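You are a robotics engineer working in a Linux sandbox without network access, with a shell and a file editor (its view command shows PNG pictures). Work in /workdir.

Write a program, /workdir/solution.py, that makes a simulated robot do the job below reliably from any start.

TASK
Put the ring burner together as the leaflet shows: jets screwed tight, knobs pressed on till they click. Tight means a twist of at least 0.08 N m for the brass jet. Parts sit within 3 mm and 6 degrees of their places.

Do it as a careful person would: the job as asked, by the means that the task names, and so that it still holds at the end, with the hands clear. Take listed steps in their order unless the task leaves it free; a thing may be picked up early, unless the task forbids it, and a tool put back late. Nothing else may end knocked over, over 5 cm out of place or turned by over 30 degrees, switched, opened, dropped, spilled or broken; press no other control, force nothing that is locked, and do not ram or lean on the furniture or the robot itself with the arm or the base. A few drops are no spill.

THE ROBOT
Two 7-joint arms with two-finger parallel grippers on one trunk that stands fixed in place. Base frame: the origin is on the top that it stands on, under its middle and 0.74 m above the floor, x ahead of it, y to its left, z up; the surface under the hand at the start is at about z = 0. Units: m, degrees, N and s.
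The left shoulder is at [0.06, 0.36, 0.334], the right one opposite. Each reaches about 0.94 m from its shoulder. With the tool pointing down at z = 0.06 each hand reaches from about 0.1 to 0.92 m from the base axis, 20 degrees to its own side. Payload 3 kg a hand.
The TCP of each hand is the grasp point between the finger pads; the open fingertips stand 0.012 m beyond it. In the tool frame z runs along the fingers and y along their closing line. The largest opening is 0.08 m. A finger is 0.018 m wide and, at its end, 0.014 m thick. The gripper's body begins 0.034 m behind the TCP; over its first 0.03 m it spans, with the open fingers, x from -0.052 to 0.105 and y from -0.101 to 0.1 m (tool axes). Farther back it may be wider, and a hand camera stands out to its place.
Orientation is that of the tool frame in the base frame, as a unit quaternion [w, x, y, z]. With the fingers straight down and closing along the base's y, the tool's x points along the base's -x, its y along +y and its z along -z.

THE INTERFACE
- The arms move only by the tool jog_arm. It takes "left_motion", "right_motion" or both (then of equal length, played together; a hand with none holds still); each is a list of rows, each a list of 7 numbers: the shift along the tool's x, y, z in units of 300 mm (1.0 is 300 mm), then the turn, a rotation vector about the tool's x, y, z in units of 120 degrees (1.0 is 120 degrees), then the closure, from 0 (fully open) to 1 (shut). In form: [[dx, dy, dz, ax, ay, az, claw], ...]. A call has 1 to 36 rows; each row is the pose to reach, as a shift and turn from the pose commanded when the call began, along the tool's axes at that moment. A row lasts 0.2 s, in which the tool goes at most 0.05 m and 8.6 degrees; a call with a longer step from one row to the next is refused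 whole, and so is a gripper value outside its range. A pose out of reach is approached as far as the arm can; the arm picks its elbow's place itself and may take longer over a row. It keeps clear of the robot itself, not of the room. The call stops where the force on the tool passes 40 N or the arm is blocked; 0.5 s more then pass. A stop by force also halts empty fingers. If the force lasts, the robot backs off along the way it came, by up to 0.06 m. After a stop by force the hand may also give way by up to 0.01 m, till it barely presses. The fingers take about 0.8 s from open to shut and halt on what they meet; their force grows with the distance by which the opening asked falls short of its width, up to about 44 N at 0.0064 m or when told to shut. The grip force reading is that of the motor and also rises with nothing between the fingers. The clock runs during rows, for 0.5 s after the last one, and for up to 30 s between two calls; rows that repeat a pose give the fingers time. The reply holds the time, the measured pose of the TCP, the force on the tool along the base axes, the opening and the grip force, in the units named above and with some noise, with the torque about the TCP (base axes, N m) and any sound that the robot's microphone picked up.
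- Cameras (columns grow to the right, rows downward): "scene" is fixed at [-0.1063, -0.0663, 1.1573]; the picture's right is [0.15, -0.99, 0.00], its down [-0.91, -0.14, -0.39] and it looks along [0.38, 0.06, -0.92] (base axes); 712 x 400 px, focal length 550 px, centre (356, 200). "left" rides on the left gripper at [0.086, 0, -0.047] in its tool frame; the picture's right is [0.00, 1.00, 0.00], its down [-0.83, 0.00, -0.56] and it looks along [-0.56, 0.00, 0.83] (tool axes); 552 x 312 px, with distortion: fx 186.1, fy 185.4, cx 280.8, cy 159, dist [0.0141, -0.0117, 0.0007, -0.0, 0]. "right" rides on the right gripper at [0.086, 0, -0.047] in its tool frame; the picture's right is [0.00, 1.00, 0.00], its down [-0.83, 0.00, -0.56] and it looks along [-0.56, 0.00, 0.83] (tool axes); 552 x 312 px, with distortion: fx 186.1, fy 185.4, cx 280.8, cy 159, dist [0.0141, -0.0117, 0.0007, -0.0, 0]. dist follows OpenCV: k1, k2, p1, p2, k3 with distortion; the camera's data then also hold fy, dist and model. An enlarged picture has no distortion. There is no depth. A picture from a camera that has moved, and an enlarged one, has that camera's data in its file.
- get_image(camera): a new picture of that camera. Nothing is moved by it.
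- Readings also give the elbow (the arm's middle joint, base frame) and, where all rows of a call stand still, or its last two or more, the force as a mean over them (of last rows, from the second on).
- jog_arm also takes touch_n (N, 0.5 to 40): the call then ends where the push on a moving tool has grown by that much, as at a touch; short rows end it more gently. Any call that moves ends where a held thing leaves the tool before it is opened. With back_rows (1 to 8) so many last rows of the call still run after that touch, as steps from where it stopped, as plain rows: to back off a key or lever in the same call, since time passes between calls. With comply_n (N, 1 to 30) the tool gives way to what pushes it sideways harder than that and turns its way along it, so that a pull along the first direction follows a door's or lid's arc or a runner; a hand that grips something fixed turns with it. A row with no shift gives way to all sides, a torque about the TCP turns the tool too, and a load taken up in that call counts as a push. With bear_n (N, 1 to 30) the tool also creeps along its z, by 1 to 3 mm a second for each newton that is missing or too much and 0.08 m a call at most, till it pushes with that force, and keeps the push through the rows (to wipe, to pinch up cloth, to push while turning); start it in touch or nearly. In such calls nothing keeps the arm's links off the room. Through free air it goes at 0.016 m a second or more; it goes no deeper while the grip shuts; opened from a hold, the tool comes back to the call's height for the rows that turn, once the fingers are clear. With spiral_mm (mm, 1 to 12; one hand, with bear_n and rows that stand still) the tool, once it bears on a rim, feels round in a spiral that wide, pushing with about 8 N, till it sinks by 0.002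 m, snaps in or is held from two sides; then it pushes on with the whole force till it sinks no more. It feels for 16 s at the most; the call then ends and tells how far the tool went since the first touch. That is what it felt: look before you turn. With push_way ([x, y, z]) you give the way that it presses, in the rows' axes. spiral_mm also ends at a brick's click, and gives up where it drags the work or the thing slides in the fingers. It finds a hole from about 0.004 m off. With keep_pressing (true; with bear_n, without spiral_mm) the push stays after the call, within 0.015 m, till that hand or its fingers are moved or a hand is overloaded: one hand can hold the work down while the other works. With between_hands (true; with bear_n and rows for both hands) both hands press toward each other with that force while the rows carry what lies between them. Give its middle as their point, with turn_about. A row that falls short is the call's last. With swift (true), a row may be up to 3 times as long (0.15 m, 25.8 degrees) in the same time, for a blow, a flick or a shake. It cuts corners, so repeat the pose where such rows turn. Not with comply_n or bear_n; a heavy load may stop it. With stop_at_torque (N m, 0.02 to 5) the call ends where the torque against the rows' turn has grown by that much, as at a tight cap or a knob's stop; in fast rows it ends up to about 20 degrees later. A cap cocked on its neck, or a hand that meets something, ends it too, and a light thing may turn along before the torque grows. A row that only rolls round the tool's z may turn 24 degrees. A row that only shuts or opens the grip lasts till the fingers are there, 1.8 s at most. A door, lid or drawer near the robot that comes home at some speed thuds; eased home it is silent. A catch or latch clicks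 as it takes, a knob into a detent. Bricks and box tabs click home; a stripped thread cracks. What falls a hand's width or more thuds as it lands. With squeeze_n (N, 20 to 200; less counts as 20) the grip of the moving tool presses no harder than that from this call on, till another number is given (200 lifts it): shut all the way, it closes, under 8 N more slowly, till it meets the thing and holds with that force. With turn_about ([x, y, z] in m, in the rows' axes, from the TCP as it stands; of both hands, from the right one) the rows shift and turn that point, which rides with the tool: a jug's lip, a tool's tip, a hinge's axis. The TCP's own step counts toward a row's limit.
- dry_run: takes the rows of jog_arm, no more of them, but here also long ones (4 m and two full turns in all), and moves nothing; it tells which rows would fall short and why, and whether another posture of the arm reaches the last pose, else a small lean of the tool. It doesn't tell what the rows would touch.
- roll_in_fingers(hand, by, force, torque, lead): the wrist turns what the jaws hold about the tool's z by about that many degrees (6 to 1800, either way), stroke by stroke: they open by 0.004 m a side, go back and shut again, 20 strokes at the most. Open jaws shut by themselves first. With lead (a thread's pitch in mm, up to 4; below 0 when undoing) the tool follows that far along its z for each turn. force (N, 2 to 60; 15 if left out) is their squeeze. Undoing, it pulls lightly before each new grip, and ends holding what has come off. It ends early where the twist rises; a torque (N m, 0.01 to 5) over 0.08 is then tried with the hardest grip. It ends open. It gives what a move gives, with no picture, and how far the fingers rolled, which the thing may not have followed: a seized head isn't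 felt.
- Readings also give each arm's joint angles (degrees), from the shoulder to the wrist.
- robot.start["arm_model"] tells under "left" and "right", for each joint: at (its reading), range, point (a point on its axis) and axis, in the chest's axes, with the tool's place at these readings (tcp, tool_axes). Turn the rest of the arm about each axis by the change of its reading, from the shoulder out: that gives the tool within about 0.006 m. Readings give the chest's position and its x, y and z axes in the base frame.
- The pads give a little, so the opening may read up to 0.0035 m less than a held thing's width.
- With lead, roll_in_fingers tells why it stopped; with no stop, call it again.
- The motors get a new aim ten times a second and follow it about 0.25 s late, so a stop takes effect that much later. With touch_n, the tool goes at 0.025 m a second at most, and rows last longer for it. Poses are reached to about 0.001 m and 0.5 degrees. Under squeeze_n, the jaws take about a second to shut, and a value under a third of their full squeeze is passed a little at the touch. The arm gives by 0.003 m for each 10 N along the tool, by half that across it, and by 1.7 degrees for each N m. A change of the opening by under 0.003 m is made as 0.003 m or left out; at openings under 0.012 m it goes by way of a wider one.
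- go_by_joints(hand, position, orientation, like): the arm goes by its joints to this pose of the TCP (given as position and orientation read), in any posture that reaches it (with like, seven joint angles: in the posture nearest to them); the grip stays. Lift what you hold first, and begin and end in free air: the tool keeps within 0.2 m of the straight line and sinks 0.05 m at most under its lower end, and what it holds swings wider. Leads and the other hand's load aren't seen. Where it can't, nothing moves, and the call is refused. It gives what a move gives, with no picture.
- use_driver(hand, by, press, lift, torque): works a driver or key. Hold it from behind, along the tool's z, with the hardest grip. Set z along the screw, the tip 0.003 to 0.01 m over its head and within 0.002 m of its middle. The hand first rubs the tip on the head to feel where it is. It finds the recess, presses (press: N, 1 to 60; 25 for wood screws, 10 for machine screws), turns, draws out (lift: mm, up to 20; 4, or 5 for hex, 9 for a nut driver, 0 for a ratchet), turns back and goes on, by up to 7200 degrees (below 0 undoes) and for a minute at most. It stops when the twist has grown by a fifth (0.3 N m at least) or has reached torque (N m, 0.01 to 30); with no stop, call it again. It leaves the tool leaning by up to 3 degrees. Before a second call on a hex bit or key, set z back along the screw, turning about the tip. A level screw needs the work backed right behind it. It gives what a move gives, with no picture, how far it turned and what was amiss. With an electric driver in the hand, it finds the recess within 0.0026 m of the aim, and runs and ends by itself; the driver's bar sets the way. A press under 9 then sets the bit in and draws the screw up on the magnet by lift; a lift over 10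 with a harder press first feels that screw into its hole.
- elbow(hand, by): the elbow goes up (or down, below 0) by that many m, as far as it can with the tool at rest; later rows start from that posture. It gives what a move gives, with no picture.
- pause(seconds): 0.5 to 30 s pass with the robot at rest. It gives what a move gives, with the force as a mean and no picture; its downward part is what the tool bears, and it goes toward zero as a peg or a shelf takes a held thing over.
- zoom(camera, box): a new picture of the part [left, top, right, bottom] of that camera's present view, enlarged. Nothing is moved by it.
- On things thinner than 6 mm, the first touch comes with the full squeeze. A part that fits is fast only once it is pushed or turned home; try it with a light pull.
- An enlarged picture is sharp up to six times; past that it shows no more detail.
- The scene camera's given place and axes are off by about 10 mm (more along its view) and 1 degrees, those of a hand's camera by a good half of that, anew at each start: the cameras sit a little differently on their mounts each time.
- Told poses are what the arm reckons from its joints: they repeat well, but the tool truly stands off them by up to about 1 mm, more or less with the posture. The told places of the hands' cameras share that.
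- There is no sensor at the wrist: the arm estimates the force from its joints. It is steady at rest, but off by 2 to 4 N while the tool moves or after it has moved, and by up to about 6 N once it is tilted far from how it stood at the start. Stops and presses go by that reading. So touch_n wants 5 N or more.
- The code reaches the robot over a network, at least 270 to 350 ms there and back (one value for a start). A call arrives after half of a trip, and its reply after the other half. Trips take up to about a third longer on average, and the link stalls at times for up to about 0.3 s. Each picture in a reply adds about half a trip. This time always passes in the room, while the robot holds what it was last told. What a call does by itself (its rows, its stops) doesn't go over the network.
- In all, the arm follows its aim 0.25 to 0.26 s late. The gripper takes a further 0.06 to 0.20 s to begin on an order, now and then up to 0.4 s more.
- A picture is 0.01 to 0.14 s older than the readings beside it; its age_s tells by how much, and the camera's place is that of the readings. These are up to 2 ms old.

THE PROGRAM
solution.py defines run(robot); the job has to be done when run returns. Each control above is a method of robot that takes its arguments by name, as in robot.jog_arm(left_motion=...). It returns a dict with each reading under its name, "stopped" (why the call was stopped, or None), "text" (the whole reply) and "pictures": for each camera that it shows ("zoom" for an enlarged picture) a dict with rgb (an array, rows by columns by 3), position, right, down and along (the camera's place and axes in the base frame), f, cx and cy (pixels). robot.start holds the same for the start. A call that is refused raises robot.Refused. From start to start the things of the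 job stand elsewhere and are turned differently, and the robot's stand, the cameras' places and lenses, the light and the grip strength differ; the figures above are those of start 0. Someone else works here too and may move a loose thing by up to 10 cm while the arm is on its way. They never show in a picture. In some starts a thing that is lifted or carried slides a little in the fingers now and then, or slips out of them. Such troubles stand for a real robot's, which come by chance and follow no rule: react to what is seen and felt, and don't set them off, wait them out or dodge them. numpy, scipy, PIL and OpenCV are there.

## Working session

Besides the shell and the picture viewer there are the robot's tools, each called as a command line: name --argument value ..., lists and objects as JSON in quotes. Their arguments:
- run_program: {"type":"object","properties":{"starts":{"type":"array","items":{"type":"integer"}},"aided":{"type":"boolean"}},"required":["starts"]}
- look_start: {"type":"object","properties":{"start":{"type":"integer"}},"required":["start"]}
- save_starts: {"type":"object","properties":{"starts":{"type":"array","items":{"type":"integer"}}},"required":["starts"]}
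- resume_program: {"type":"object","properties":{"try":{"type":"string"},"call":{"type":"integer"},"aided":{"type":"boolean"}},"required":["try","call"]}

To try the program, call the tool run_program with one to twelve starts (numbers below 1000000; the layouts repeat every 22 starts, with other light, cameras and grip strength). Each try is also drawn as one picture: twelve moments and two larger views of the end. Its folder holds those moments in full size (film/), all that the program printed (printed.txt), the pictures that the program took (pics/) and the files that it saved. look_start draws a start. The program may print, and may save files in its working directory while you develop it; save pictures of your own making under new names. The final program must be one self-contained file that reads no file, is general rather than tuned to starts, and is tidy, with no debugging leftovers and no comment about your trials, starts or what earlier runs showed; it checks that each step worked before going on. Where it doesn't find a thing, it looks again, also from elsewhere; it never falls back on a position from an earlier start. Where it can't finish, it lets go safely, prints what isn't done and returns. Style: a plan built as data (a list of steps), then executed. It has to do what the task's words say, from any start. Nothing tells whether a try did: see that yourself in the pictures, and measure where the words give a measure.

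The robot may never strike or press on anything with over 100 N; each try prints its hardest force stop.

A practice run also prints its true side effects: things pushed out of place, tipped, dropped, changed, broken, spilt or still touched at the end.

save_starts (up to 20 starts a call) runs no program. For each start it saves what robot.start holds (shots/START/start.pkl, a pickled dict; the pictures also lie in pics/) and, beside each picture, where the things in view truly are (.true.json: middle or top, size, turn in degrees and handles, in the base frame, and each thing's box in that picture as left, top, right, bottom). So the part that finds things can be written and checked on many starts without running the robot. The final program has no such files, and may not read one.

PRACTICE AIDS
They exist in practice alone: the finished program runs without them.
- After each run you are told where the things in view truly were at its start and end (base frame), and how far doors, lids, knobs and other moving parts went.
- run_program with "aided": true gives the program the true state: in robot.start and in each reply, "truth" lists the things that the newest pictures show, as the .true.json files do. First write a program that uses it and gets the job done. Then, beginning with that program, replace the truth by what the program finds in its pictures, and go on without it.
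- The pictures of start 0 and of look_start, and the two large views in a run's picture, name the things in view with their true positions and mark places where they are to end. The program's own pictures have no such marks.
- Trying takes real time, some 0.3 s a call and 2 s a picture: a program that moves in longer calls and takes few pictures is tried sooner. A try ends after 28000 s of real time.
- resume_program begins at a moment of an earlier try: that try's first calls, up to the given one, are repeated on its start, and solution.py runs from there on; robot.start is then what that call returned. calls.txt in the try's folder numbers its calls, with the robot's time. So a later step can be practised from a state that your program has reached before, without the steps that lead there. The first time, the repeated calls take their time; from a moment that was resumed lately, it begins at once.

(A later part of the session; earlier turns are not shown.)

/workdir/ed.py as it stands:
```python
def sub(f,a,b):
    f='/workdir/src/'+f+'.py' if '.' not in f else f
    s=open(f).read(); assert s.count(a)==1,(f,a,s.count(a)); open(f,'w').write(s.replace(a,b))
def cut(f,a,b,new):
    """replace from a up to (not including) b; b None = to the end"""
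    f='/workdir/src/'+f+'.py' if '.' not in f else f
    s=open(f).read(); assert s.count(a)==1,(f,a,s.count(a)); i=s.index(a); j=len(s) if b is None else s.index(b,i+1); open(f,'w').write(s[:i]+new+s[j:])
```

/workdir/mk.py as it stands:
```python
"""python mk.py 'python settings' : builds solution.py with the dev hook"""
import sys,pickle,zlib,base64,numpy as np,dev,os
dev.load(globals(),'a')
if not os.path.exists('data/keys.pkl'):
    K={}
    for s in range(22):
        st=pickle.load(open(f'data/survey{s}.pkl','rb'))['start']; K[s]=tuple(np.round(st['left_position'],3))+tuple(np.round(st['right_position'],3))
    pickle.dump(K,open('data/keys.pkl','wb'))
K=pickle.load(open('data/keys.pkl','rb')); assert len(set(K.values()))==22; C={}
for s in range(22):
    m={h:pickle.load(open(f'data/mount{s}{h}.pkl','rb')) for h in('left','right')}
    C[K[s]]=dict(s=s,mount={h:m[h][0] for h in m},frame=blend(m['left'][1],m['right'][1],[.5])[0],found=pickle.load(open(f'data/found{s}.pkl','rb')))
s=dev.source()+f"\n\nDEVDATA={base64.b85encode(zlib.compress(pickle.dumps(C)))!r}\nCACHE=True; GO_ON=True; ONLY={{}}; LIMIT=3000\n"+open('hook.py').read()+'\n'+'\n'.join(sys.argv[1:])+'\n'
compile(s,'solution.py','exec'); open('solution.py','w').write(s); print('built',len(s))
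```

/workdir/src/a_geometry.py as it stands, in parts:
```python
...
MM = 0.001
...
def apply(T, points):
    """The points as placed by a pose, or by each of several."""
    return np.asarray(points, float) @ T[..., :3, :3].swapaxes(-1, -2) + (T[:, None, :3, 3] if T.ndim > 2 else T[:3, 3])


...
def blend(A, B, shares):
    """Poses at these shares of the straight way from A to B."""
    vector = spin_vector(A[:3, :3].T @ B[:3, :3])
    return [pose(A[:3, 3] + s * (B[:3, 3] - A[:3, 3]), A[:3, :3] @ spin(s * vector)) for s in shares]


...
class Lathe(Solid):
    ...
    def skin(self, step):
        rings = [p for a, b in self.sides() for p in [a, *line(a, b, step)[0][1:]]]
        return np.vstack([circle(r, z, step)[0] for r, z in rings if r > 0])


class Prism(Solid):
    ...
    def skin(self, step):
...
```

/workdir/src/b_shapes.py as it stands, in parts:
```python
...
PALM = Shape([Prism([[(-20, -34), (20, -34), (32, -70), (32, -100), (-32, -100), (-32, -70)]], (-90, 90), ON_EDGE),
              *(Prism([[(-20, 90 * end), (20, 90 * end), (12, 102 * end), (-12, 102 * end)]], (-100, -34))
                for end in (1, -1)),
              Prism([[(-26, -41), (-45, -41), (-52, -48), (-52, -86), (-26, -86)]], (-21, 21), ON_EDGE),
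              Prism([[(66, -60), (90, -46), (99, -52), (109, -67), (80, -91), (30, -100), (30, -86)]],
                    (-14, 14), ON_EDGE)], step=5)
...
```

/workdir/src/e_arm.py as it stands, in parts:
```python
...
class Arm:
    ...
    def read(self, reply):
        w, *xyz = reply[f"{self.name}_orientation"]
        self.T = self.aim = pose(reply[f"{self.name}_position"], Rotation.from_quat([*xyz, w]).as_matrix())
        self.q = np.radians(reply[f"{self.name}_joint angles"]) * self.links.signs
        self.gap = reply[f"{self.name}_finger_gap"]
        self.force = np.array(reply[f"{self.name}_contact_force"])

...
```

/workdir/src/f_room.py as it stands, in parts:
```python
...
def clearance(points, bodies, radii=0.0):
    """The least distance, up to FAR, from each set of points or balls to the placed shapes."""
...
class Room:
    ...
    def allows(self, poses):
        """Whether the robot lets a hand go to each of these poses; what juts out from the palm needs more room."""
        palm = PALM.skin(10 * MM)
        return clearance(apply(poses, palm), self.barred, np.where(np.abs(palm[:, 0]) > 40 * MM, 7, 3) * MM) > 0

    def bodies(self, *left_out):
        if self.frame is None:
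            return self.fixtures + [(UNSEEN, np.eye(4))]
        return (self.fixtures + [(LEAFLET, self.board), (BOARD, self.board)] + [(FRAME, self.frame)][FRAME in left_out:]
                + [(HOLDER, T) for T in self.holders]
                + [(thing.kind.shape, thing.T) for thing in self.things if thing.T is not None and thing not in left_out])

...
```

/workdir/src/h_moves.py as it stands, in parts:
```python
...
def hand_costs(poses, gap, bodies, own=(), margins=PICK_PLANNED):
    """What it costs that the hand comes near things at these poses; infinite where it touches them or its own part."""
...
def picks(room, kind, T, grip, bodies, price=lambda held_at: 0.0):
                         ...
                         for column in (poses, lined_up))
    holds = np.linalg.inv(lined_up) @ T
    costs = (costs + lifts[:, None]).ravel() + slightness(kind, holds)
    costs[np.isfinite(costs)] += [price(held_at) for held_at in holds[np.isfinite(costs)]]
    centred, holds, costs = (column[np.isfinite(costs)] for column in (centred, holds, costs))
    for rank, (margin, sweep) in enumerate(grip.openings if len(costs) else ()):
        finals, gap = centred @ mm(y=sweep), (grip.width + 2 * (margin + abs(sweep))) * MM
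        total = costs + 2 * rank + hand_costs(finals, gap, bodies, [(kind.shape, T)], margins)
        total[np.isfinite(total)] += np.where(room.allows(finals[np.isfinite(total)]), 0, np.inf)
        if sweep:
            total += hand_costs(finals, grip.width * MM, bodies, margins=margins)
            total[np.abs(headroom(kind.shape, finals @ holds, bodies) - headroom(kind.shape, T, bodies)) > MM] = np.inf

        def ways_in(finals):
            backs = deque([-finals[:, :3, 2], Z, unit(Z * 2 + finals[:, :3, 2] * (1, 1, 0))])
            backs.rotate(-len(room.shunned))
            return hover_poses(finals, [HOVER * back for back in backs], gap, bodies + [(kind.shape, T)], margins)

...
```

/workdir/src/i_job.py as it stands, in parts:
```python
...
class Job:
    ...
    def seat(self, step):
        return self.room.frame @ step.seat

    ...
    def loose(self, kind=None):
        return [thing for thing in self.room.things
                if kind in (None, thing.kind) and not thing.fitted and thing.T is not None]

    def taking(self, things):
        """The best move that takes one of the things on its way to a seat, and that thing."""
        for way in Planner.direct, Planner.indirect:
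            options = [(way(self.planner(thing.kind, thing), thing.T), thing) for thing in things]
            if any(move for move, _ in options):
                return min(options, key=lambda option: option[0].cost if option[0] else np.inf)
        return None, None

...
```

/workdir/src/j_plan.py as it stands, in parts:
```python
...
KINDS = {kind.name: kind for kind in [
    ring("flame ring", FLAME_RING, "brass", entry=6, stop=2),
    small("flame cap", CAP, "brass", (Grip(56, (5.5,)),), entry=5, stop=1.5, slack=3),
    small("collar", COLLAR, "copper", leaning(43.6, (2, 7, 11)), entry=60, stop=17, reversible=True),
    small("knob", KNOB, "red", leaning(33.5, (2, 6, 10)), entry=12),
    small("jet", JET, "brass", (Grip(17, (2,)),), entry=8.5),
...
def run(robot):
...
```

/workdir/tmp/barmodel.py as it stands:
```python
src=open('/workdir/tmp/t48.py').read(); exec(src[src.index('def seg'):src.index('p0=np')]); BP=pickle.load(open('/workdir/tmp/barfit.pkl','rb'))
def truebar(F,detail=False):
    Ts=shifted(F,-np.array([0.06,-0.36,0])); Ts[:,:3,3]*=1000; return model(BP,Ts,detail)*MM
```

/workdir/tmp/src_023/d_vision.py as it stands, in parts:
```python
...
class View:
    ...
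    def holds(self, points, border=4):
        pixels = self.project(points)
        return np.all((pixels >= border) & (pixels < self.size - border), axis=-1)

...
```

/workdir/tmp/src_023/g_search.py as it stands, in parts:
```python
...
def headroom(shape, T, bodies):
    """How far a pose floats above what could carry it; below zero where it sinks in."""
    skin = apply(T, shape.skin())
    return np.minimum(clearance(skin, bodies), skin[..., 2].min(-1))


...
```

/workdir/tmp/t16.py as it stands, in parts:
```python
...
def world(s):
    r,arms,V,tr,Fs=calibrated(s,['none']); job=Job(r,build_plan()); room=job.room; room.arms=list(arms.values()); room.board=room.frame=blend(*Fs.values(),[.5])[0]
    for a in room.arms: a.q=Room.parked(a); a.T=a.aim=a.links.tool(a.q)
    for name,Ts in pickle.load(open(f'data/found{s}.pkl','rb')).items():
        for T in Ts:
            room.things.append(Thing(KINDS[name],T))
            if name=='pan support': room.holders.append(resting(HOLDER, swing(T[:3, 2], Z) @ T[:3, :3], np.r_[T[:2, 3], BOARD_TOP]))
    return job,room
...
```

```bash
cd /workdir && cat > tmp/t71.py <<'E'
__name__='x'; exec(open('/workdir/tmp/t16.py').read())
kind=KINDS['knob']
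for s in map(int,sys.argv[1:]):
    job,room=world(s)
    for step in job.plan.values():
        if step.name=='burner ring': break
        th=job.loose(step.kind)[0]; th.T=job.seat(step); th.fitted=True; job.done[step.name]=th
    for th in job.loose(kind):
        t=time.time(); m=job.taking([th])[0]; T=th.T
        print(s,(T[:3,3]*1000).round(1),T[:3,2].round(2),m and (m.arm.name,round(m.cost),(m.final[:3,3]*1000).round(),m.final[:3,2].round(2),m.final[:3,0].round(2),round(m.gap*1000),'bar',round(truebar(m.final[None])[0]*1000),'way',round(clearance(apply(np.array(blend(m.hover,m.final,np.linspace(0,1,30))),PALM.skin(2*MM)),room.bodies(th)).min()*1000,1)),round(time.time()-t),flush=True)
E
export OMP_NUM_THREADS=1 OPENBLAS_NUM_THREADS=1; (timeout 560 python tmp/t71.py 14 1 8 16 19 > tmp/o3 2>&1 & timeout 560 python tmp/t16.py 12 11 > tmp/o4 2>&1; wait); cat tmp/o3 | sed 's/array//g'; cat tmp/o4 | tr '|' '\n' | grep -E "==|CRAMP|NO|VIA|CLEAR|bar|[0-9]{3}"; grep -c . tmp/plan_all.txt; grep "== 14" tmp/plan_all.txt
```

```text
14 [ 195.7 -535.3   10. ] [0. 0. 1.] ('right', 19, ([ 192., -539.,   27.]), ([ 0.54,  0.54, -0.64]), ([0.46, 0.45, 0.77]), 44, 'bar', 40, 'way', np.float64(10.8)) 9
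14 [ 175.1 -285.6    5.2] [-0.32  0.01  0.95] ('left', 26, ([ 176., -273.,   25.]), ([-0.35, -0.15, -0.92]), ([ 0.91,  0.17, -0.37]), 59, 'bar', 6, 'way', np.float64(2.3)) 47
1 [ 152.4 -123.6   -0.9] [0. 0. 1.] ('left', 10, ([ 154., -124.,   15.]), ([-0.23,  0.13, -0.97]), ([-0.84,  0.48,  0.26]), 44, 'bar', 46, 'way', np.float64(5.9)) 5
1 [ 183.3 -320.1    7.6] [-0.45 -0.01  0.9 ] ('left', 34, ([ 177., -318.,   34.]), ([-0.44, -0.45, -0.78]), ([ 0.77,  0.27, -0.58]), 44, 'bar', 2, 'way', np.float64(3.8)) 8
8 [ 129.4 -241.2   -0.1] [0. 0. 1.] ('left', 14, ([ 130., -238.,   17.]), ([-0.13, -0.48, -0.87]), ([ 0.22,  0.84, -0.5 ]), 44, 'bar', 10, 'way', np.float64(8.9)) 3
8 [ 180.7 -409.7    6.6] [-0.41  0.02  0.91] None 93
16 [ 161.5 -271.7    0. ] [0. 0. 1.] ('left', 15, ([ 164., -271.,   21.]), ([-0.48, -0.13, -0.87]), ([ 0.84,  0.22, -0.5 ]), 44, 'bar', 5, 'way', np.float64(3.4)) 2
16 [ 213.8 -331.7   10.1] [-0.  0.  1.] ('left', 14, ([ 215., -329.,   27.]), ([-0.25, -0.43, -0.87]), ([-0.43, -0.75,  0.5 ]), 44, 'bar', 7, 'way', np.float64(20.2)) 3
19 [ 197.4 -309.3   10.1] [0. 0. 1.] None 80
19 [ 169.5 -118.2   -0.2] [0. 0. 1.] ('left', 7, ([ 169., -118.,   14.]), ([-0., -0., -1.]), ([ 1.,  0., -0.]), 44, 'bar', 66, 'way', np.float64(36.4)) 2
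== 12 98s jet l24/t19 R2 down0 R2 r4
knob [bar15] l13/t15 R2
== 11 139s jet r6
knob [bar6] l34/t20 R2 SWEEP down0 R2 l8 53s
20
== 14 658s jet r23/t28 down0 r5|jet r23/t39 down0 r5|jet r118/t31 down90 l28/t35 down0 l3|tube l4|tube r5|tube r5|collar r6|collar r7/t23|collar l11/t15|cup l3|er ring l4|me ring r4|ame cap r3|support r12/t15|support r13/t15|support r11/t16|support r11/t16|knob r17/t25 down0 l9/t15 289s|knob CRAMP at [ 0.175 -0.286  0.005] t19 [bar3] l35/t25 SWEEP down0 l6 258s
```

```bash
cd /workdir && cat > tmp/t72.py <<'E'
__name__='x'; exec(open('/workdir/tmp/t16.py').read())
import cProfile,pstats
kind=KINDS['knob']; job,room=world(14)
for step in job.plan.values():
    if step.name=='right knob': break
    th=job.loose(step.kind)[0]; th.T=job.seat(step); th.fitted=True; job.done[step.name]=th
th=job.loose(kind)[1]
cProfile.run('m=job.taking([th])','tmp/prof'); print(m[0] and m[0].cost)
pstats.Stats('tmp/prof').sort_stats('cumtime').print_stats(22)
E
OMP_NUM_THREADS=1 python tmp/t72.py | cut -c1-130 | grep -v "^$" | tail -26
```

```text
         9579553 function calls in 135.083 seconds
   Ordered by: cumulative time
   List reduced from 211 to 22 due to restriction <22>
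   ncalls  tottime  percall  cumtime  percall filename:lineno(function)
        1    0.000    0.000  135.082  135.082 {built-in method builtins.exec}
        1    0.000    0.000  135.082  135.082 <string>:1(<module>)
        1    0.000    0.000  135.082  135.082 /workdir/src/i_job.py:201(taking)
        6    0.090    0.015  135.082   22.514 /workdir/src/h_moves.py:118(picks)
        1    0.000    0.000  133.922  133.922 /workdir/src/h_moves.py:304(indirect)
        1    0.000    0.000  133.922  133.922 /workdir/src/h_moves.py:254(righting_picks)
        6    0.000    0.000  133.922   22.320 /workdir/src/h_moves.py:29(varied)
     6257   23.708    0.004  119.351    0.019 /workdir/src/f_room.py:22(clearance)
       25    0.259    0.010   91.891    3.676 /workdir/src/h_moves.py:51(hand_costs)
    20401    0.375    0.000   75.769    0.004 /workdir/src/a_geometry.py:252(distance)
    69869   29.797    0.000   35.736    0.001 /workdir/src/a_geometry.py:128(flat_distance)
       16    0.011    0.001   32.008    2.001 /workdir/src/g_search.py:87(headroom)
    33930   11.262    0.000   30.232    0.001 /workdir/src/a_geometry.py:198(distance)
   233114   27.705    0.000   27.929    0.000 /workdir/src/a_geometry.py:62(apply)
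    35933    7.349    0.000   25.274    0.001 /workdir/src/a_geometry.py:167(distance)
    39658    0.061    0.000    8.658    0.000 /workdir/src/h_moves.py:257(price)
    39658    4.841    0.000    8.597    0.000 /workdir/src/h_moves.py:163(righting)
   512044    7.239    0.000    7.239    0.000 {method 'reduce' of 'numpy.ufunc' objects}
   120416    4.425    0.000    4.425    0.000 {method 'nonzero' of 'numpy.ndarray' objects}
    20401    3.490    0.000    3.490    0.000 {method 'at' of 'numpy.ufunc' objects}
```

```bash
cd /workdir && PYTHONPATH=. python - <<'E'
from ed import *
cut('h_moves','''        total[np.isfinite(total)] += np.where(room.allows''','''
        def ways_in''','''        live = np.isfinite(total)
        total[live] += np.where(room.allows(finals[live]), 0, np.inf)
        if sweep and (live := np.isfinite(total)).any():
            climb = headroom(kind.shape, finals[live] @ holds[live], bodies) - headroom(kind.shape, T, bodies)
            total[live] += np.where(np.abs(climb) > MM, np.inf,
                                    hand_costs(finals[live], grip.width * MM, bodies, margins=margins))
''')
E
OMP_NUM_THREADS=1 python tmp/t72.py | cut -c1-130 | grep -v "^$" | head -14; python mk.py "LIMIT=6500; CACHE=False; GO_ON=False"; rm -rf tmp/src_025; cp -r src tmp/src_025; df -h . | tail -1
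```

```text
None
Tue Dec 29 16:38:55 2026    tmp/prof
         7615189 function calls in 58.134 seconds
   Ordered by: cumulative time
   List reduced from 211 to 22 due to restriction <22>
   ncalls  tottime  percall  cumtime  percall filename:lineno(function)
        1    0.000    0.000   58.134   58.134 {built-in method builtins.exec}
        1    0.000    0.000   58.134   58.134 <string>:1(<module>)
        1    0.000    0.000   58.134   58.134 /workdir/src/i_job.py:201(taking)
        6    0.068    0.011   58.133    9.689 /workdir/src/h_moves.py:118(picks)
        1    0.000    0.000   57.014   57.014 /workdir/src/h_moves.py:306(indirect)
        1    0.000    0.000   57.014   57.014 /workdir/src/h_moves.py:256(righting_picks)
        6    0.001    0.000   57.014    9.502 /workdir/src/h_moves.py:29(varied)
       21    0.139    0.007   47.559    2.265 /workdir/src/h_moves.py:51(hand_costs)
built 182450
/dev/vda        252G  6.5G   75G   8% /
```

run_program --starts '[58,43,89,96,99,82,63,84,68,81,70,69]' --aided true

```text
start 58: the program ran to its end; ended at 2801 s after 1135 calls; force stops 0; side effects: none; picture: runs/025_start58/film.png
truly, at the start (base frame, m): burner frame middle [0.362, -0.235, 0.041], turned -90.0 degrees; mixing tube middle [0.154, 0.078, 0.032], turned 85.0 degrees; copper air collar middle [0.128, -0.14, 0.009], turned -21.0 degrees; mixing tube middle [0.231, 0.059, 0.042], turned 23.0 degrees; copper air collar middle [0.145, 0.171, 0.009], turned -160.0 degrees; mixing tube middle [0.161, -0.026, 0.032], turned 166.0 degrees; copper air collar middle [0.217, 0.212, 0.017], turned 167.0 degrees; burner ring middle [0.433, 0.1, 0.019], turned -90.0 degrees; centre burner cup middle [0.295, -0.045, 0.019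], turned -90.0 degrees; brass flame ring middle [0.421, -0.687, 0.017], turned -95.0 degrees; brass flame cap middle [0.441, -0.047, 0.019], turned -168.0 degrees; pan support middle [0.27, -0.5, 0.056], turned 0.0 degrees; pan support middle [0.27, -0.548, 0.056], turned 0.0 degrees; pan support middle [0.27, -0.596, 0.056], turned 0.0 degrees; pan support middle [0.27, -0.644, 0.056], turned 0.0 degrees; brass jet middle [0.351, -0.407, 0.018], turned -96.0 degrees
truly, at the end (base frame, m): burner frame middle [0.361, -0.235, 0.041], turned -90.0 degrees; mixing tube middle [0.38, -0.303, 0.062], turned 61.0 degrees; mixing tube middle [0.38, -0.236, 0.062], turned -38.0 degrees; copper air collar middle [0.38, -0.236, 0.043], turned 140.0 degrees; copper air collar middle [0.379, -0.304, 0.043], turned 120.0 degrees; burner ring middle [0.38, -0.236, 0.094], turned -90.0 degrees; centre burner cup middle [0.381, -0.236, 0.094], turned -121.0 degrees; brass flame ring middle [0.381, -0.236, 0.105], turned 85.0 degrees; brass flame cap middle [0.381, -0.236, 0.106], turned 87.0 degrees; pan support middle [0.445, -0.3, 0.091], turned -45.0 degrees; pan support middle [0.445, -0.17, 0.091], turned 45.0 degrees; pan support middle [0.315, -0.17, 0.091], turned 135.0 degrees; pan support middle [0.315, -0.3, 0.091], turned -135.0 degrees; brass jet middle [0.38, -0.303, 0.05], turned -2.0 degrees; brass jet middle [0.38, -0.167, 0.05], turned -5.0 degrees; red valve knob middle [0.237, -0.269, 0.057], turned -37.0 degrees
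The middle jet is in place.
The right jet is in place.
The left jet is in place.
The middle tube is in place.
The right tube is in place.
The left tube is in place.
The middle collar is in place.
The right collar is in place.
The left collar is in place.
The cup is in place.
The burner ring is in place.
The flame ring is in place.
The flame cap is in place.
The pan support 1 is in place.
The pan support 2 is in place.
The pan support 3 is in place.
The pan support 4 is in place.
The right knob is in place.
The left knob needs another go: the fingers can't get at a knob.
The left knob needs another go: the fingers can't get at a knob.
The left knob needs another go: the fingers did not get round the knob.
The left knob needs another go: the left arm did not arrive (out of reach).
The left knob needs another go: the fingers can't get at that knob.
The left knob needs another go: the fingers can't get at a knob.
The left knob needs another go: the fingers can't get at a knob.
The left knob needs another go: the fingers can't get at a knob.
The left knob needs another go: the fingers can't get at a knob.
The left knob needs another go: the fingers can't get at a knob.
The left knob needs another go: the fingers can't get at a knob.
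The left knob needs another go: the fingers can't get at a knob.
The left knob needs another go: the fingers can't get at a knob.
The left knob needs another go: the fingers can't get at a knob.
The left knob needs another go: the fingers can't get at a knob.
The left knob needs another go: the fingers can't get at a knob.
Stopped: the left knob could not be fitted.
Not done: left knob.
real 5282 cpu 1617 sim 2799 calls 1135

start 43: the program ran to its end; ended at 1934 s after 806 calls; force stops 0; side effects: none; picture: runs/025_start43/film.png
truly, at the start (base frame, m): burner frame middle [0.361, -0.085, 0.041], turned -90.0 degrees; mixing tube middle [0.13, 0.179, 0.032], turned -19.0 degrees; copper air collar middle [0.207, 0.34, 0.019], turned 139.0 degrees; mixing tube middle [0.298, 0.232, 0.042], turned -90.0 degrees; copper air collar middle [0.18, 0.245, 0.016], turned -9.0 degrees; mixing tube middle [0.163, 0.054, 0.032], turned -11.0 degrees; copper air collar middle [0.199, 0.161, 0.019], turned 68.0 degrees; burner ring middle [0.433, 0.25, 0.019], turned -90.0 degrees; centre burner cup middle [0.295, 0.105, 0.019], turned -90.0 degrees; brass flame ring middle [0.436, -0.446, 0.018], turned -20.0 degrees; brass flame cap middle [0.376, 0.107, 0.019], turned -16.0 degrees; pan support middle [0.269, -0.35, 0.056], turned 0.0 degrees; pan support middle [0.269, -0.398, 0.056], turned 0.0 degrees; pan support middle [0.269, -0.446, 0.056], turned 0.0 degrees; pan support middle [0.269, -0.494, 0.056], turned 0.0 degrees; brass jet middle [0.492, -0.259, 0.018], turned -142.0 degrees
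truly, at the end (base frame, m): burner frame middle [0.362, -0.085, 0.041], turned -90.0 degrees; mixing tube middle [0.38, -0.016, 0.062], turned -80.0 degrees; copper air collar middle [0.381, -0.016, 0.043], turned 88.0 degrees; burner ring middle [0.381, -0.084, 0.094], turned -90.0 degrees; centre burner cup middle [0.381, -0.085, 0.094], turned -119.0 degrees; brass flame ring middle [0.381, -0.085, 0.105], turned 25.0 degrees; brass flame cap middle [0.382, -0.085, 0.106], turned -105.0 degrees; pan support middle [0.316, -0.15, 0.091], turned -135.0 degrees; pan support middle [0.316, -0.021, 0.091], turned 135.0 degrees; pan support middle [0.445, -0.02, 0.091], turned 45.0 degrees; pan support middle [0.445, -0.15, 0.091], turned -45.0 degrees; red valve knob middle [0.237, -0.119, 0.057], turned 11.0 degrees; red valve knob middle [0.237, -0.051, 0.057], turned 143.0 degrees; white work board middle [0.36, -0.085, 0.016], turned -90.0 degrees; burner leaflet middle [0.633, -0.085, 0.133], turned -90.0 degrees
The middle jet is in place.
The right jet is in place.
The left jet is in place.
The middle tube is in place.
The right tube is in place.
The left tube is in place.
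The middle collar is in place.
The right collar needs another go: the collar slipped out of the fingers.
The right collar is in place.
The left collar is in place.
The cup is in place.
The burner ring is in place.
The flame ring is in place.
The flame cap is in place.
The pan support 1 is in place.
The pan support 2 is in place.
The pan support 3 is in place.
The pan support 4 is in place.
The right knob is in place.
The left knob needs another go: the fingers can't get at a knob.
The left knob is in place.
The burner is put together.
real 3652 cpu 562 sim 1934 calls 806

start 89: the program ran to its end; ended at 1629 s after 681 calls; force stops 0; side effects: none; picture: runs/025_start89/film.png
truly, at the start (base frame, m): burner frame middle [0.362, -0.135, 0.041], turned -90.0 degrees; mixing tube middle [0.154, 0.209, 0.032], turned 74.0 degrees; copper air collar middle [0.259, 0.25, 0.019], turned 86.0 degrees; mixing tube middle [0.22, 0.04, 0.042], turned -83.0 degrees; copper air collar middle [0.126, 0.026, 0.009], turned -132.0 degrees; mixing tube middle [0.235, 0.167, 0.042], turned 172.0 degrees; copper air collar middle [0.148, 0.124, 0.009], turned -68.0 degrees; burner ring middle [0.452, 0.304, 0.019], turned -89.0 degrees; centre burner cup middle [0.305, 0.093, 0.019], turned -94.0 degrees; brass flame ring middle [0.503, -0.501, 0.018], turned -64.0 degrees; brass flame cap middle [0.49, 0.055, 0.019], turned -90.0 degrees; pan support middle [0.27, -0.4, 0.056], turned 0.0 degrees; pan support middle [0.27, -0.448, 0.056], turned 0.0 degrees; pan support middle [0.27, -0.496, 0.056], turned 0.0 degrees; pan support middle [0.27, -0.544, 0.056], turned 0.0 degrees; brass jet middle [0.371, -0.297, 0.019], turned -124.0 degrees
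truly, at the end (base frame, m): burner frame middle [0.362, -0.135, 0.041], turned -90.0 degrees; copper air collar middle [0.38, -0.135, 0.043], turned -124.0 degrees; burner ring middle [0.38, -0.135, 0.094], turned 90.0 degrees; brass flame ring middle [0.38, -0.135, 0.105], turned -3.0 degrees; brass flame cap middle [0.38, -0.135, 0.106], turned -180.0 degrees; pan support middle [0.316, -0.2, 0.091], turned -135.0 degrees; pan support middle [0.445, -0.07, 0.091], turned 45.0 degrees; pan support middle [0.445, -0.199, 0.091], turned -45.0 degrees; pan support middle [0.315, -0.07, 0.091], turned 135.0 degrees; brass jet middle [0.38, -0.203, 0.05], turned -159.0 degrees; brass jet middle [0.38, -0.135, 0.05], turned -50.0 degrees; brass jet middle [0.38, -0.067, 0.05], turned 72.0 degrees; red valve knob middle [0.237, -0.101, 0.057], turned -38.0 degrees; red valve knob middle [0.237, -0.169, 0.057], turned -50.0 degrees; white work board middle [0.36, -0.135, 0.016], turned -90.0 degrees; burner leaflet middle [0.633, -0.135, 0.133], turned -90.0 degrees
The middle jet is in place.
The right jet is in place.
The left jet is in place.
The middle tube is in place.
The right tube is in place.
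The left tube is in place.
The middle collar is in place.
The right collar is in place.
The left collar is in place.
The cup is in place.
The burner ring is in place.
The flame ring is in place.
The flame cap is in place.
The pan support 1 is in place.
The pan support 2 is in place.
The pan support 3 is in place.
The pan support 4 is in place.
The right knob is in place.
The left knob is in place.
The burner is put together.
real 2958 cpu 334 sim 1629 calls 681

start 96: the program ran to its end; ended at 1776 s after 706 calls; force stops 0; side effects: none; picture: runs/025_start96/film.png
truly, at the start (base frame, m): burner frame middle [0.362, -0.135, 0.041], turned -90.0 degrees; mixing tube middle [0.325, 0.25, 0.042], turned -123.0 degrees; copper air collar middle [0.316, 0.176, 0.019], turned -55.0 degrees; mixing tube middle [0.243, 0.195, 0.042], turned -131.0 degrees; copper air collar middle [0.171, -0.067, 0.014], turned -7.0 degrees; mixing tube middle [0.16, 0.135, 0.032], turned 106.0 degrees; copper air collar middle [0.152, 0.047, 0.009], turned 23.0 degrees; burner ring middle [0.523, 0.213, 0.019], turned -3.0 degrees; centre burner cup middle [0.25, 0.086, 0.019], turned -39.0 degrees; brass flame ring middle [0.429, -0.587, 0.017], turned -8.0 degrees; brass flame cap middle [0.49, 0.055, 0.019], turned -90.0 degrees; pan support middle [0.27, -0.4, 0.056], turned 0.0 degrees; pan support middle [0.27, -0.448, 0.056], turned 0.0 degrees; pan support middle [0.27, -0.496, 0.056], turned 0.0 degrees; pan support middle [0.27, -0.544, 0.056], turned 0.0 degrees; brass jet middle [0.442, -0.298, 0.018], turned 138.0 degrees
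truly, at the end (base frame, m): burner frame middle [0.362, -0.135, 0.041], turned -90.0 degrees; burner ring middle [0.38, -0.134, 0.094], turned -89.0 degrees; brass flame ring middle [0.38, -0.135, 0.105], turned 98.0 degrees; brass flame cap middle [0.38, -0.135, 0.106], turned -89.0 degrees; pan support middle [0.315, -0.2, 0.091], turned -134.0 degrees; pan support middle [0.445, -0.07, 0.091], turned 45.0 degrees; pan support middle [0.445, -0.2, 0.091], turned -44.0 degrees; brass jet middle [0.38, -0.067, 0.05], turned 79.0 degrees; red valve knob middle [0.237, -0.101, 0.057], turned -7.0 degrees; red valve knob middle [0.237, -0.169, 0.057], turned -128.0 degrees; white work board middle [0.36, -0.135, 0.016], turned -90.0 degrees; burner leaflet middle [0.633, -0.135, 0.133], turned -90.0 degrees
The middle jet is in place.
The right jet is in place.
The left jet is in place.
The middle tube is in place.
The right tube is in place.
The left tube is in place.
The middle collar is in place.
The right collar is in place.
The left collar is in place.
The cup is in place.
The burner ring is in place.
The flame ring is in place.
The flame cap is in place.
The pan support 1 is in place.
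The pan support 2 is in place.
The pan support 3 is in place.
The pan support 4 is in place.
The right knob is in place.
The left knob is in place.
The burner is put together.
real 3297 cpu 412 sim 1775 calls 706

start 99: the program ran to its end; ended at 1773 s after 728 calls; force stops 1, the hardest at 98 N; side effects: none; picture: runs/025_start99/film.png
truly, at the start (base frame, m): burner frame middle [0.362, -0.235, 0.041], turned -90.0 degrees; mixing tube middle [0.296, 0.108, 0.042], turned -174.0 degrees; copper air collar middle [0.144, 0.144, 0.009], turned -165.0 degrees; mixing tube middle [0.213, 0.149, 0.042], turned -140.0 degrees; copper air collar middle [0.161, -0.092, 0.009], turned -16.0 degrees; mixing tube middle [0.229, 0.044, 0.042], turned -138.0 degrees; copper air collar middle [0.13, 0.056, 0.009], turned 90.0 degrees; burner ring middle [0.481, 0.181, 0.019], turned 73.0 degrees; centre burner cup middle [0.236, -0.062, 0.019], turned 6.0 degrees; brass flame ring middle [0.47, -0.616, 0.018], turned -40.0 degrees; brass flame cap middle [0.49, -0.045, 0.019], turned -90.0 degrees; pan support middle [0.27, -0.5, 0.056], turned 0.0 degrees; pan support middle [0.27, -0.548, 0.056], turned 0.0 degrees; pan support middle [0.27, -0.596, 0.056], turned 0.0 degrees; pan support middle [0.27, -0.644, 0.056], turned 0.0 degrees; brass jet middle [0.39, -0.42, 0.022], turned -90.0 degrees
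truly, at the end (base frame, m): burner frame middle [0.362, -0.235, 0.041], turned -90.0 degrees; copper air collar middle [0.381, -0.236, 0.043], turned 140.0 degrees; burner ring middle [0.381, -0.236, 0.094], turned 90.0 degrees; centre burner cup middle [0.381, -0.236, 0.094], turned 4.0 degrees; brass flame ring middle [0.381, -0.236, 0.105], turned 50.0 degrees; brass flame cap middle [0.381, -0.236, 0.106], turned -105.0 degrees; pan support middle [0.446, -0.3, 0.091], turned -45.0 degrees; pan support middle [0.445, -0.17, 0.091], turned 45.0 degrees; pan support middle [0.316, -0.3, 0.091], turned -135.0 degrees; brass jet middle [0.38, -0.235, 0.05], turned 20.0 degrees; brass jet middle [0.38, -0.303, 0.05], turned -54.0 degrees; red valve knob middle [0.237, -0.201, 0.057], turned 109.0 degrees; red valve knob middle [0.237, -0.269, 0.057], turned -47.0 degrees; white work board middle [0.36, -0.235, 0.016], turned -90.0 degrees; burner leaflet middle [0.633, -0.235, 0.133], turned -90.0 degrees
The middle jet is in place.
The right jet is in place.
The left jet is in place.
The middle tube is in place.
The right tube is in place.
The left tube is in place.
The middle collar is in place.
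The right collar is in place.
The left collar is in place.
The cup is in place.
The burner ring is in place.
The flame ring is in place.
The flame cap is in place.
The pan support 1 is in place.
The pan support 2 is in place.
The pan support 3 is in place.
The pan support 4 is in place.
The right knob is in place.
The left knob is in place.
The burner is put together.
real 3204 cpu 384 sim 1773 calls 728

start 82: the program ran to its end; ended at 1891 s after 807 calls; force stops 1, the hardest at 80 N; side effects: none; picture: runs/025_start82/film.png
truly, at the start (base frame, m): burner frame middle [0.362, -0.135, 0.041], turned -90.0 degrees; mixing tube middle [0.301, 0.129, 0.042], turned 71.0 degrees; copper air collar middle [0.24, 0.219, 0.019], turned 160.0 degrees; mixing tube middle [0.166, 0.287, 0.032], turned -75.0 degrees; copper air collar middle [0.128, 0.112, 0.009], turned 174.0 degrees; mixing tube middle [0.13, 0.199, 0.032], turned -133.0 degrees; copper air collar middle [0.14, 0.005, 0.009], turned -41.0 degrees; burner ring middle [0.433, 0.2, 0.019], turned -90.0 degrees; centre burner cup middle [0.147, -0.188, 0.009], turned -133.0 degrees; brass flame ring middle [0.509, -0.494, 0.018], turned -52.0 degrees; brass flame cap middle [0.475, 0.064, 0.019], turned -7.0 degrees; pan support middle [0.27, -0.4, 0.056], turned 0.0 degrees; pan support middle [0.27, -0.448, 0.056], turned 0.0 degrees; pan support middle [0.27, -0.496, 0.056], turned 0.0 degrees; pan support middle [0.27, -0.544, 0.056], turned 0.0 degrees; brass jet middle [0.405, -0.33, 0.019], turned -141.0 degrees
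truly, at the end (base frame, m): burner frame middle [0.362, -0.135, 0.041], turned -90.0 degrees; burner ring middle [0.38, -0.136, 0.094], turned 90.0 degrees; brass flame ring middle [0.381, -0.136, 0.105], turned 8.0 degrees; brass flame cap middle [0.381, -0.134, 0.106], turned -37.0 degrees; pan support middle [0.315, -0.2, 0.091], turned -135.0 degrees; pan support middle [0.445, -0.07, 0.091], turned 45.0 degrees; pan support middle [0.445, -0.2, 0.091], turned -44.0 degrees; brass jet middle [0.38, -0.135, 0.05], turned -21.0 degrees; brass jet middle [0.38, -0.067, 0.05], turned 27.0 degrees; red valve knob middle [0.237, -0.169, 0.057], turned 33.0 degrees; red valve knob middle [0.237, -0.101, 0.057], turned 51.0 degrees; white work board middle [0.36, -0.135, 0.016], turned -90.0 degrees; burner leaflet middle [0.633, -0.135, 0.133], turned -90.0 degrees
The middle jet is in place.
The right jet is in place.
The left jet is in place.
The middle tube is in place.
The right tube is in place.
The left tube needs another go: the tube slipped out of the fingers.
The left tube is in place.
The middle collar is in place.
The right collar is in place.
The left collar is in place.
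The cup is in place.
The burner ring is in place.
The flame ring is in place.
The flame cap is in place.
The pan support 1 is in place.
The pan support 2 is in place.
The pan support 3 is in place.
The pan support 4 is in place.
The right knob is in place.
The left knob is in place.
The burner is put together.
real 3557 cpu 475 sim 1891 calls 807

start 63: the program ran to its end; ended at 1710 s after 718 calls; force stops 0; side effects: none; picture: runs/025_start63/film.png
truly, at the start (base frame, m): burner frame middle [0.361, 0.065, 0.041], turned -90.0 degrees; copper air collar middle [0.283, 0.495, 0.019], turned -10.0 degrees; mixing tube middle [0.149, 0.266, 0.032], turned 5.0 degrees; copper air collar middle [0.158, 0.145, 0.009], turned -75.0 degrees; copper air collar middle [0.193, 0.342, 0.019], turned 136.0 degrees; burner ring middle [0.475, 0.491, 0.019], turned -56.0 degrees; centre burner cup middle [0.295, 0.255, 0.019], turned -90.0 degrees; brass flame ring middle [0.496, -0.32, 0.018], turned -120.0 degrees; brass flame cap middle [0.49, 0.255, 0.019], turned -90.0 degrees; pan support middle [0.269, -0.2, 0.056], turned 0.0 degrees; pan support middle [0.269, -0.248, 0.056], turned 0.0 degrees; pan support middle [0.269, -0.296, 0.056], turned 0.0 degrees; pan support middle [0.269, -0.344, 0.056], turned 0.0 degrees; brass jet middle [0.45, -0.113, 0.019], turned -141.0 degrees; brass jet middle [0.469, -0.153, 0.019], turned -81.0 degrees; brass jet middle [0.39, -0.13, 0.019], turned -122.0 degrees
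truly, at the end (base frame, m): burner frame middle [0.362, 0.065, 0.041], turned -90.0 degrees; burner ring middle [0.381, 0.064, 0.094], turned 90.0 degrees; brass flame ring middle [0.38, 0.064, 0.105], turned -74.0 degrees; brass flame cap middle [0.38, 0.065, 0.106], turned -135.0 degrees; pan support middle [0.315, 0.0, 0.091], turned -135.0 degrees; pan support middle [0.445, 0.0, 0.091], turned -45.0 degrees; brass jet middle [0.38, 0.065, 0.05], turned 78.0 degrees; brass jet middle [0.38, -0.003, 0.05], turned -77.0 degrees; red valve knob middle [0.237, 0.099, 0.057], turned -84.0 degrees; red valve knob middle [0.237, 0.031, 0.057], turned -177.0 degrees; white work board middle [0.36, 0.065, 0.016], turned -90.0 degrees; burner leaflet middle [0.633, 0.065, 0.133], turned -90.0 degrees
The middle jet is in place.
The right jet is in place.
The left jet is in place.
The middle tube is in place.
The right tube is in place.
The left tube is in place.
The middle collar is in place.
The right collar is in place.
The left collar is in place.
The cup is in place.
The burner ring is in place.
The flame ring is in place.
The flame cap is in place.
The pan support 1 is in place.
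The pan support 2 is in place.
The pan support 3 is in place.
The pan support 4 is in place.
The right knob is in place.
The left knob is in place.
The burner is put together.
real 3193 cpu 355 sim 1710 calls 718

start 84: the program ran to its end; ended at 1813 s after 743 calls; force stops 0; side effects: none; picture: runs/025_start84/film.png
truly, at the start (base frame, m): burner frame middle [0.361, -0.235, 0.041], turned -90.0 degrees; mixing tube middle [0.305, -0.022, 0.042], turned 106.0 degrees; copper air collar middle [0.193, 0.158, 0.019], turned -122.0 degrees; mixing tube middle [0.299, 0.047, 0.042], turned -87.0 degrees; copper air collar middle [0.133, 0.059, 0.009], turned -68.0 degrees; mixing tube middle [0.168, -0.062, 0.032], turned -45.0 degrees; copper air collar middle [0.168, -0.268, 0.009], turned -80.0 degrees; burner ring middle [0.472, 0.177, 0.019], turned 152.0 degrees; centre burner cup middle [0.158, -0.173, 0.009], turned -80.0 degrees; brass flame ring middle [0.491, -0.618, 0.018], turned -130.0 degrees; brass flame cap middle [0.438, -0.054, 0.019], turned 1.0 degrees; pan support middle [0.269, -0.5, 0.056], turned 0.0 degrees; pan support middle [0.269, -0.548, 0.056], turned 0.0 degrees; pan support middle [0.269, -0.596, 0.056], turned 0.0 degrees; pan support middle [0.269, -0.644, 0.056], turned 0.0 degrees; brass jet middle [0.486, -0.425, 0.018], turned 36.0 degrees
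truly, at the end (base frame, m): burner frame middle [0.362, -0.235, 0.041], turned -90.0 degrees; burner ring middle [0.38, -0.237, 0.094], turned 90.0 degrees; brass flame ring middle [0.38, -0.236, 0.105], turned -40.0 degrees; brass flame cap middle [0.38, -0.237, 0.106], turned -28.0 degrees; pan support middle [0.445, -0.17, 0.091], turned 45.0 degrees; pan support middle [0.445, -0.3, 0.091], turned -45.0 degrees; pan support middle [0.315, -0.3, 0.091], turned -134.0 degrees; brass jet middle [0.38, -0.235, 0.05], turned 142.0 degrees; red valve knob middle [0.237, -0.201, 0.057], turned 122.0 degrees; red valve knob middle [0.237, -0.269, 0.057], turned 27.0 degrees; white work board middle [0.36, -0.235, 0.016], turned -90.0 degrees; burner leaflet middle [0.635, -0.21, 0.133], turned -90.0 degrees
The middle jet is in place.
The right jet is in place.
The left jet is in place.
The middle tube is in place.
The right tube is in place.
The left tube is in place.
The middle collar is in place.
The right collar is in place.
The left collar is in place.
The cup is in place.
The burner ring is in place.
The flame ring is in place.
The flame cap is in place.
The pan support 1 is in place.
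The pan support 2 is in place.
The pan support 3 is in place.
The pan support 4 is in place.
The right knob is in place.
The left knob is in place.
The burner is put together.
real 3294 cpu 400 sim 1812 calls 743

start 68: the program ran to its end; ended at 1910 s after 789 calls; force stops 0; side effects: none; picture: runs/025_start68/film.png
truly, at the start (base frame, m): burner frame middle [0.362, -0.235, 0.041], turned -90.0 degrees; mixing tube middle [0.153, 0.111, 0.032], turned -179.0 degrees; copper air collar middle [0.237, 0.219, 0.015], turned 3.0 degrees; mixing tube middle [0.213, 0.0, 0.042], turned -69.0 degrees; copper air collar middle [0.142, 0.005, 0.009], turned -133.0 degrees; mixing tube middle [0.166, -0.077, 0.032], turned 35.0 degrees; copper air collar middle [0.177, -0.247, 0.015], turned -6.0 degrees; burner ring middle [0.495, 0.115, 0.019], turned -2.0 degrees; centre burner cup middle [0.311, -0.049, 0.019], turned -86.0 degrees; brass flame ring middle [0.44, -0.61, 0.018], turned -105.0 degrees; brass flame cap middle [0.49, -0.045, 0.019], turned -90.0 degrees; pan support middle [0.27, -0.5, 0.056], turned 0.0 degrees; pan support middle [0.27, -0.548, 0.056], turned 0.0 degrees; pan support middle [0.27, -0.596, 0.056], turned 0.0 degrees; pan support middle [0.27, -0.644, 0.056], turned 0.0 degrees; brass jet middle [0.39, -0.42, 0.022], turned -90.0 degrees
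truly, at the end (base frame, m): burner frame middle [0.362, -0.235, 0.041], turned -90.0 degrees; burner ring middle [0.381, -0.235, 0.094], turned -89.0 degrees; brass flame ring middle [0.381, -0.236, 0.105], turned 4.0 degrees; brass flame cap middle [0.381, -0.236, 0.106], turned -120.0 degrees; pan support middle [0.444, -0.17, 0.091], turned 45.0 degrees; pan support middle [0.445, -0.299, 0.091], turned -45.0 degrees; red valve knob middle [0.237, -0.269, 0.057], turned 79.0 degrees; red valve knob middle [0.237, -0.201, 0.057], turned -126.0 degrees; white work board middle [0.36, -0.235, 0.016], turned -90.0 degrees; burner leaflet middle [0.633, -0.235, 0.133], turned -90.0 degrees
The middle jet is in place.
The right jet is in place.
The left jet is in place.
The middle tube needs another go: the tube slipped out of the fingers.
The middle tube is in place.
The right tube is in place.
The left tube is in place.
The middle collar is in place.
The right collar is in place.
The left collar is in place.
The cup is in place.
The burner ring is in place.
The flame ring is in place.
The flame cap is in place.
The pan support 1 is in place.
The pan support 2 is in place.
The pan support 3 is in place.
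The pan support 4 is in place.
The right knob is in place.
The left knob is in place.
The burner is put together.
real 3792 cpu 544 sim 1909 calls 789

start 81: the program ran to its end; ended at 1851 s after 768 calls; force stops 0; side effects: none; picture: runs/025_start81/film.png
truly, at the start (base frame, m): burner frame middle [0.362, -0.235, 0.041], turned -90.0 degrees; mixing tube middle [0.126, -0.043, 0.032], turned 170.0 degrees; copper air collar middle [0.129, -0.115, 0.009], turned -30.0 degrees; mixing tube middle [0.229, 0.225, 0.037], turned 94.0 degrees; copper air collar middle [0.138, 0.064, 0.009], turned -118.0 degrees; mixing tube middle [0.217, 0.071, 0.042], turned 150.0 degrees; copper air collar middle [0.231, -0.039, 0.019], turned -39.0 degrees; burner ring middle [0.451, 0.146, 0.019], turned -174.0 degrees; centre burner cup middle [0.15, 0.197, 0.009], turned 31.0 degrees; brass flame ring middle [0.507, -0.583, 0.018], turned -107.0 degrees; brass flame cap middle [0.371, -0.029, 0.019], turned 166.0 degrees; pan support middle [0.27, -0.5, 0.056], turned 0.0 degrees; pan support middle [0.27, -0.548, 0.056], turned 0.0 degrees; pan support middle [0.27, -0.596, 0.056], turned 0.0 degrees; pan support middle [0.27, -0.644, 0.056], turned 0.0 degrees; brass jet middle [0.357, -0.385, 0.019], turned -50.0 degrees
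truly, at the end (base frame, m): burner frame middle [0.362, -0.235, 0.041], turned -90.0 degrees; burner ring middle [0.381, -0.236, 0.094], turned 90.0 degrees; brass flame ring middle [0.381, -0.235, 0.105], turned -17.0 degrees; brass flame cap middle [0.38, -0.234, 0.106], turned 167.0 degrees; pan support middle [0.445, -0.299, 0.091], turned -45.0 degrees; pan support middle [0.445, -0.17, 0.091], turned 45.0 degrees; brass jet middle [0.38, -0.235, 0.05], turned 69.0 degrees; brass jet middle [0.38, -0.167, 0.05], turned -39.0 degrees; red valve knob middle [0.237, -0.201, 0.057], turned -12.0 degrees; red valve knob middle [0.237, -0.269, 0.057], turned -18.0 degrees; white work board middle [0.36, -0.235, 0.016], turned -90.0 degrees; burner leaflet middle [0.633, -0.235, 0.133], turned -90.0 degrees
The middle jet is in place.
The right jet is in place.
The left jet is in place.
The middle tube is in place.
The right tube is in place.
The left tube is in place.
The middle collar is in place.
The right collar is in place.
The left collar is in place.
The cup is in place.
The burner ring is in place.
The flame ring is in place.
The flame cap is in place.
The pan support 1 is in place.
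The pan support 2 is in place.
The pan support 3 is in place.
The pan support 4 is in place.
The right knob is in place.
The left knob is in place.
The burner is put together.
real 3448 cpu 438 sim 1850 calls 768

start 70: the program ran to its end; ended at 2171 s after 866 calls; force stops 0; side effects: none; picture: runs/025_start70/film.png
truly, at the start (base frame, m): burner frame middle [0.362, -0.235, 0.041], turned -90.0 degrees; mixing tube middle [0.15, 0.169, 0.032], turned -83.0 degrees; copper air collar middle [0.287, 0.069, 0.019], turned 9.0 degrees; mixing tube middle [0.228, -0.021, 0.042], turned 179.0 degrees; copper air collar middle [0.237, 0.19, 0.019], turned 93.0 degrees; mixing tube middle [0.147, -0.23, 0.032], turned 23.0 degrees; copper air collar middle [0.143, -0.037, 0.009], turned -176.0 degrees; burner ring middle [0.483, 0.132, 0.019], turned 10.0 degrees; centre burner cup middle [0.195, 0.089, 0.019], turned -145.0 degrees; brass flame ring middle [0.488, -0.592, 0.018], turned -156.0 degrees; brass flame cap middle [0.48, -0.039, 0.019], turned 20.0 degrees; pan support middle [0.27, -0.5, 0.056], turned 0.0 degrees; pan support middle [0.27, -0.548, 0.056], turned 0.0 degrees; pan support middle [0.27, -0.596, 0.056], turned 0.0 degrees; pan support middle [0.27, -0.644, 0.056], turned 0.0 degrees; brass jet middle [0.363, -0.384, 0.019], turned -23.0 degrees
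truly, at the end (base frame, m): burner frame middle [0.362, -0.235, 0.041], turned -90.0 degrees; burner ring middle [0.38, -0.236, 0.094], turned -90.0 degrees; brass flame ring middle [0.381, -0.235, 0.105], turned -66.0 degrees; brass flame cap middle [0.38, -0.236, 0.106], turned -55.0 degrees; pan support middle [0.445, -0.17, 0.091], turned 45.0 degrees; pan support middle [0.445, -0.3, 0.091], turned -45.0 degrees; brass jet middle [0.38, -0.235, 0.05], turned 48.0 degrees; brass jet middle [0.38, -0.167, 0.05], turned 84.0 degrees; red valve knob middle [0.237, -0.27, 0.057], turned -51.0 degrees; red valve knob middle [0.237, -0.202, 0.057], turned -106.0 degrees; white work board middle [0.36, -0.235, 0.016], turned -90.0 degrees; burner leaflet middle [0.633, -0.235, 0.133], turned -90.0 degrees
The middle jet is in place.
The right jet is in place.
The left jet is in place.
The middle tube is in place.
The right tube is in place.
The left tube is in place.
The middle collar is in place.
The right collar is in place.
The left collar needs another go: the collar slipped out of the fingers.
The left collar is in place.
The cup is in place.
The burner ring is in place.
The flame ring is in place.
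The flame cap is in place.
The pan support 1 is in place.
The pan support 2 is in place.
The pan support 3 is in place.
The pan support 4 is in place.
The right knob is in place.
The left knob is in place.
The burner is put together.
real 3829 cpu 543 sim 2170 calls 866

start 69: the program ran to its end; ended at 1828 s after 730 calls; force stops 0; side effects: none; picture: runs/025_start69/film.png
truly, at the start (base frame, m): burner frame middle [0.362, -0.135, 0.041], turned -90.0 degrees; mixing tube middle [0.301, 0.154, 0.042], turned 97.0 degrees; copper air collar middle [0.134, 0.154, 0.009], turned -112.0 degrees; mixing tube middle [0.129, 0.009, 0.032], turned 120.0 degrees; copper air collar middle [0.32, 0.271, 0.019], turned 98.0 degrees; mixing tube middle [0.142, 0.235, 0.032], turned 33.0 degrees; copper air collar middle [0.218, 0.297, 0.019], turned 81.0 degrees; burner ring middle [0.456, 0.247, 0.019], turned 4.0 degrees; centre burner cup middle [0.295, 0.055, 0.019], turned -90.0 degrees; brass flame ring middle [0.495, -0.545, 0.017], turned 18.0 degrees; brass flame cap middle [0.392, 0.053, 0.019], turned -180.0 degrees; pan support middle [0.27, -0.4, 0.056], turned 0.0 degrees; pan support middle [0.27, -0.448, 0.056], turned 0.0 degrees; pan support middle [0.27, -0.496, 0.056], turned 0.0 degrees; pan support middle [0.27, -0.544, 0.056], turned 0.0 degrees; brass jet middle [0.327, -0.349, 0.018], turned 68.0 degrees
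truly, at the end (base frame, m): burner frame middle [0.362, -0.135, 0.041], turned -90.0 degrees; copper air collar middle [0.381, -0.136, 0.043], turned -52.0 degrees; burner ring middle [0.38, -0.135, 0.094], turned -90.0 degrees; centre burner cup middle [0.381, -0.136, 0.094], turned -119.0 degrees; brass flame ring middle [0.381, -0.135, 0.105], turned 78.0 degrees; brass flame cap middle [0.381, -0.135, 0.106], turned 151.0 degrees; pan support middle [0.445, -0.07, 0.091], turned 45.0 degrees; pan support middle [0.445, -0.2, 0.091], turned -45.0 degrees; pan support middle [0.316, -0.071, 0.091], turned 135.0 degrees; pan support middle [0.316, -0.2, 0.091], turned -136.0 degrees; brass jet middle [0.38, -0.203, 0.05], turned 107.0 degrees; red valve knob middle [0.237, -0.101, 0.057], turned 152.0 degrees; red valve knob middle [0.237, -0.169, 0.057], turned 3.0 degrees; white work board middle [0.36, -0.135, 0.016], turned -90.0 degrees; burner leaflet middle [0.633, -0.135, 0.133], turned -90.0 degrees
The middle jet is in place.
The right jet is in place.
The left jet is in place.
The middle tube is in place.
The right tube is in place.
The left tube is in place.
The middle collar is in place.
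The right collar is in place.
The left collar is in place.
The cup is in place.
The burner ring is in place.
The flame ring is in place.
The flame cap is in place.
The pan support 1 is in place.
The pan support 2 is in place.
The pan support 3 is in place.
The pan support 4 is in place.
The right knob is in place.
The left knob is in place.
The burner is put together.
real 3328 cpu 408 sim 1828 calls 730
```

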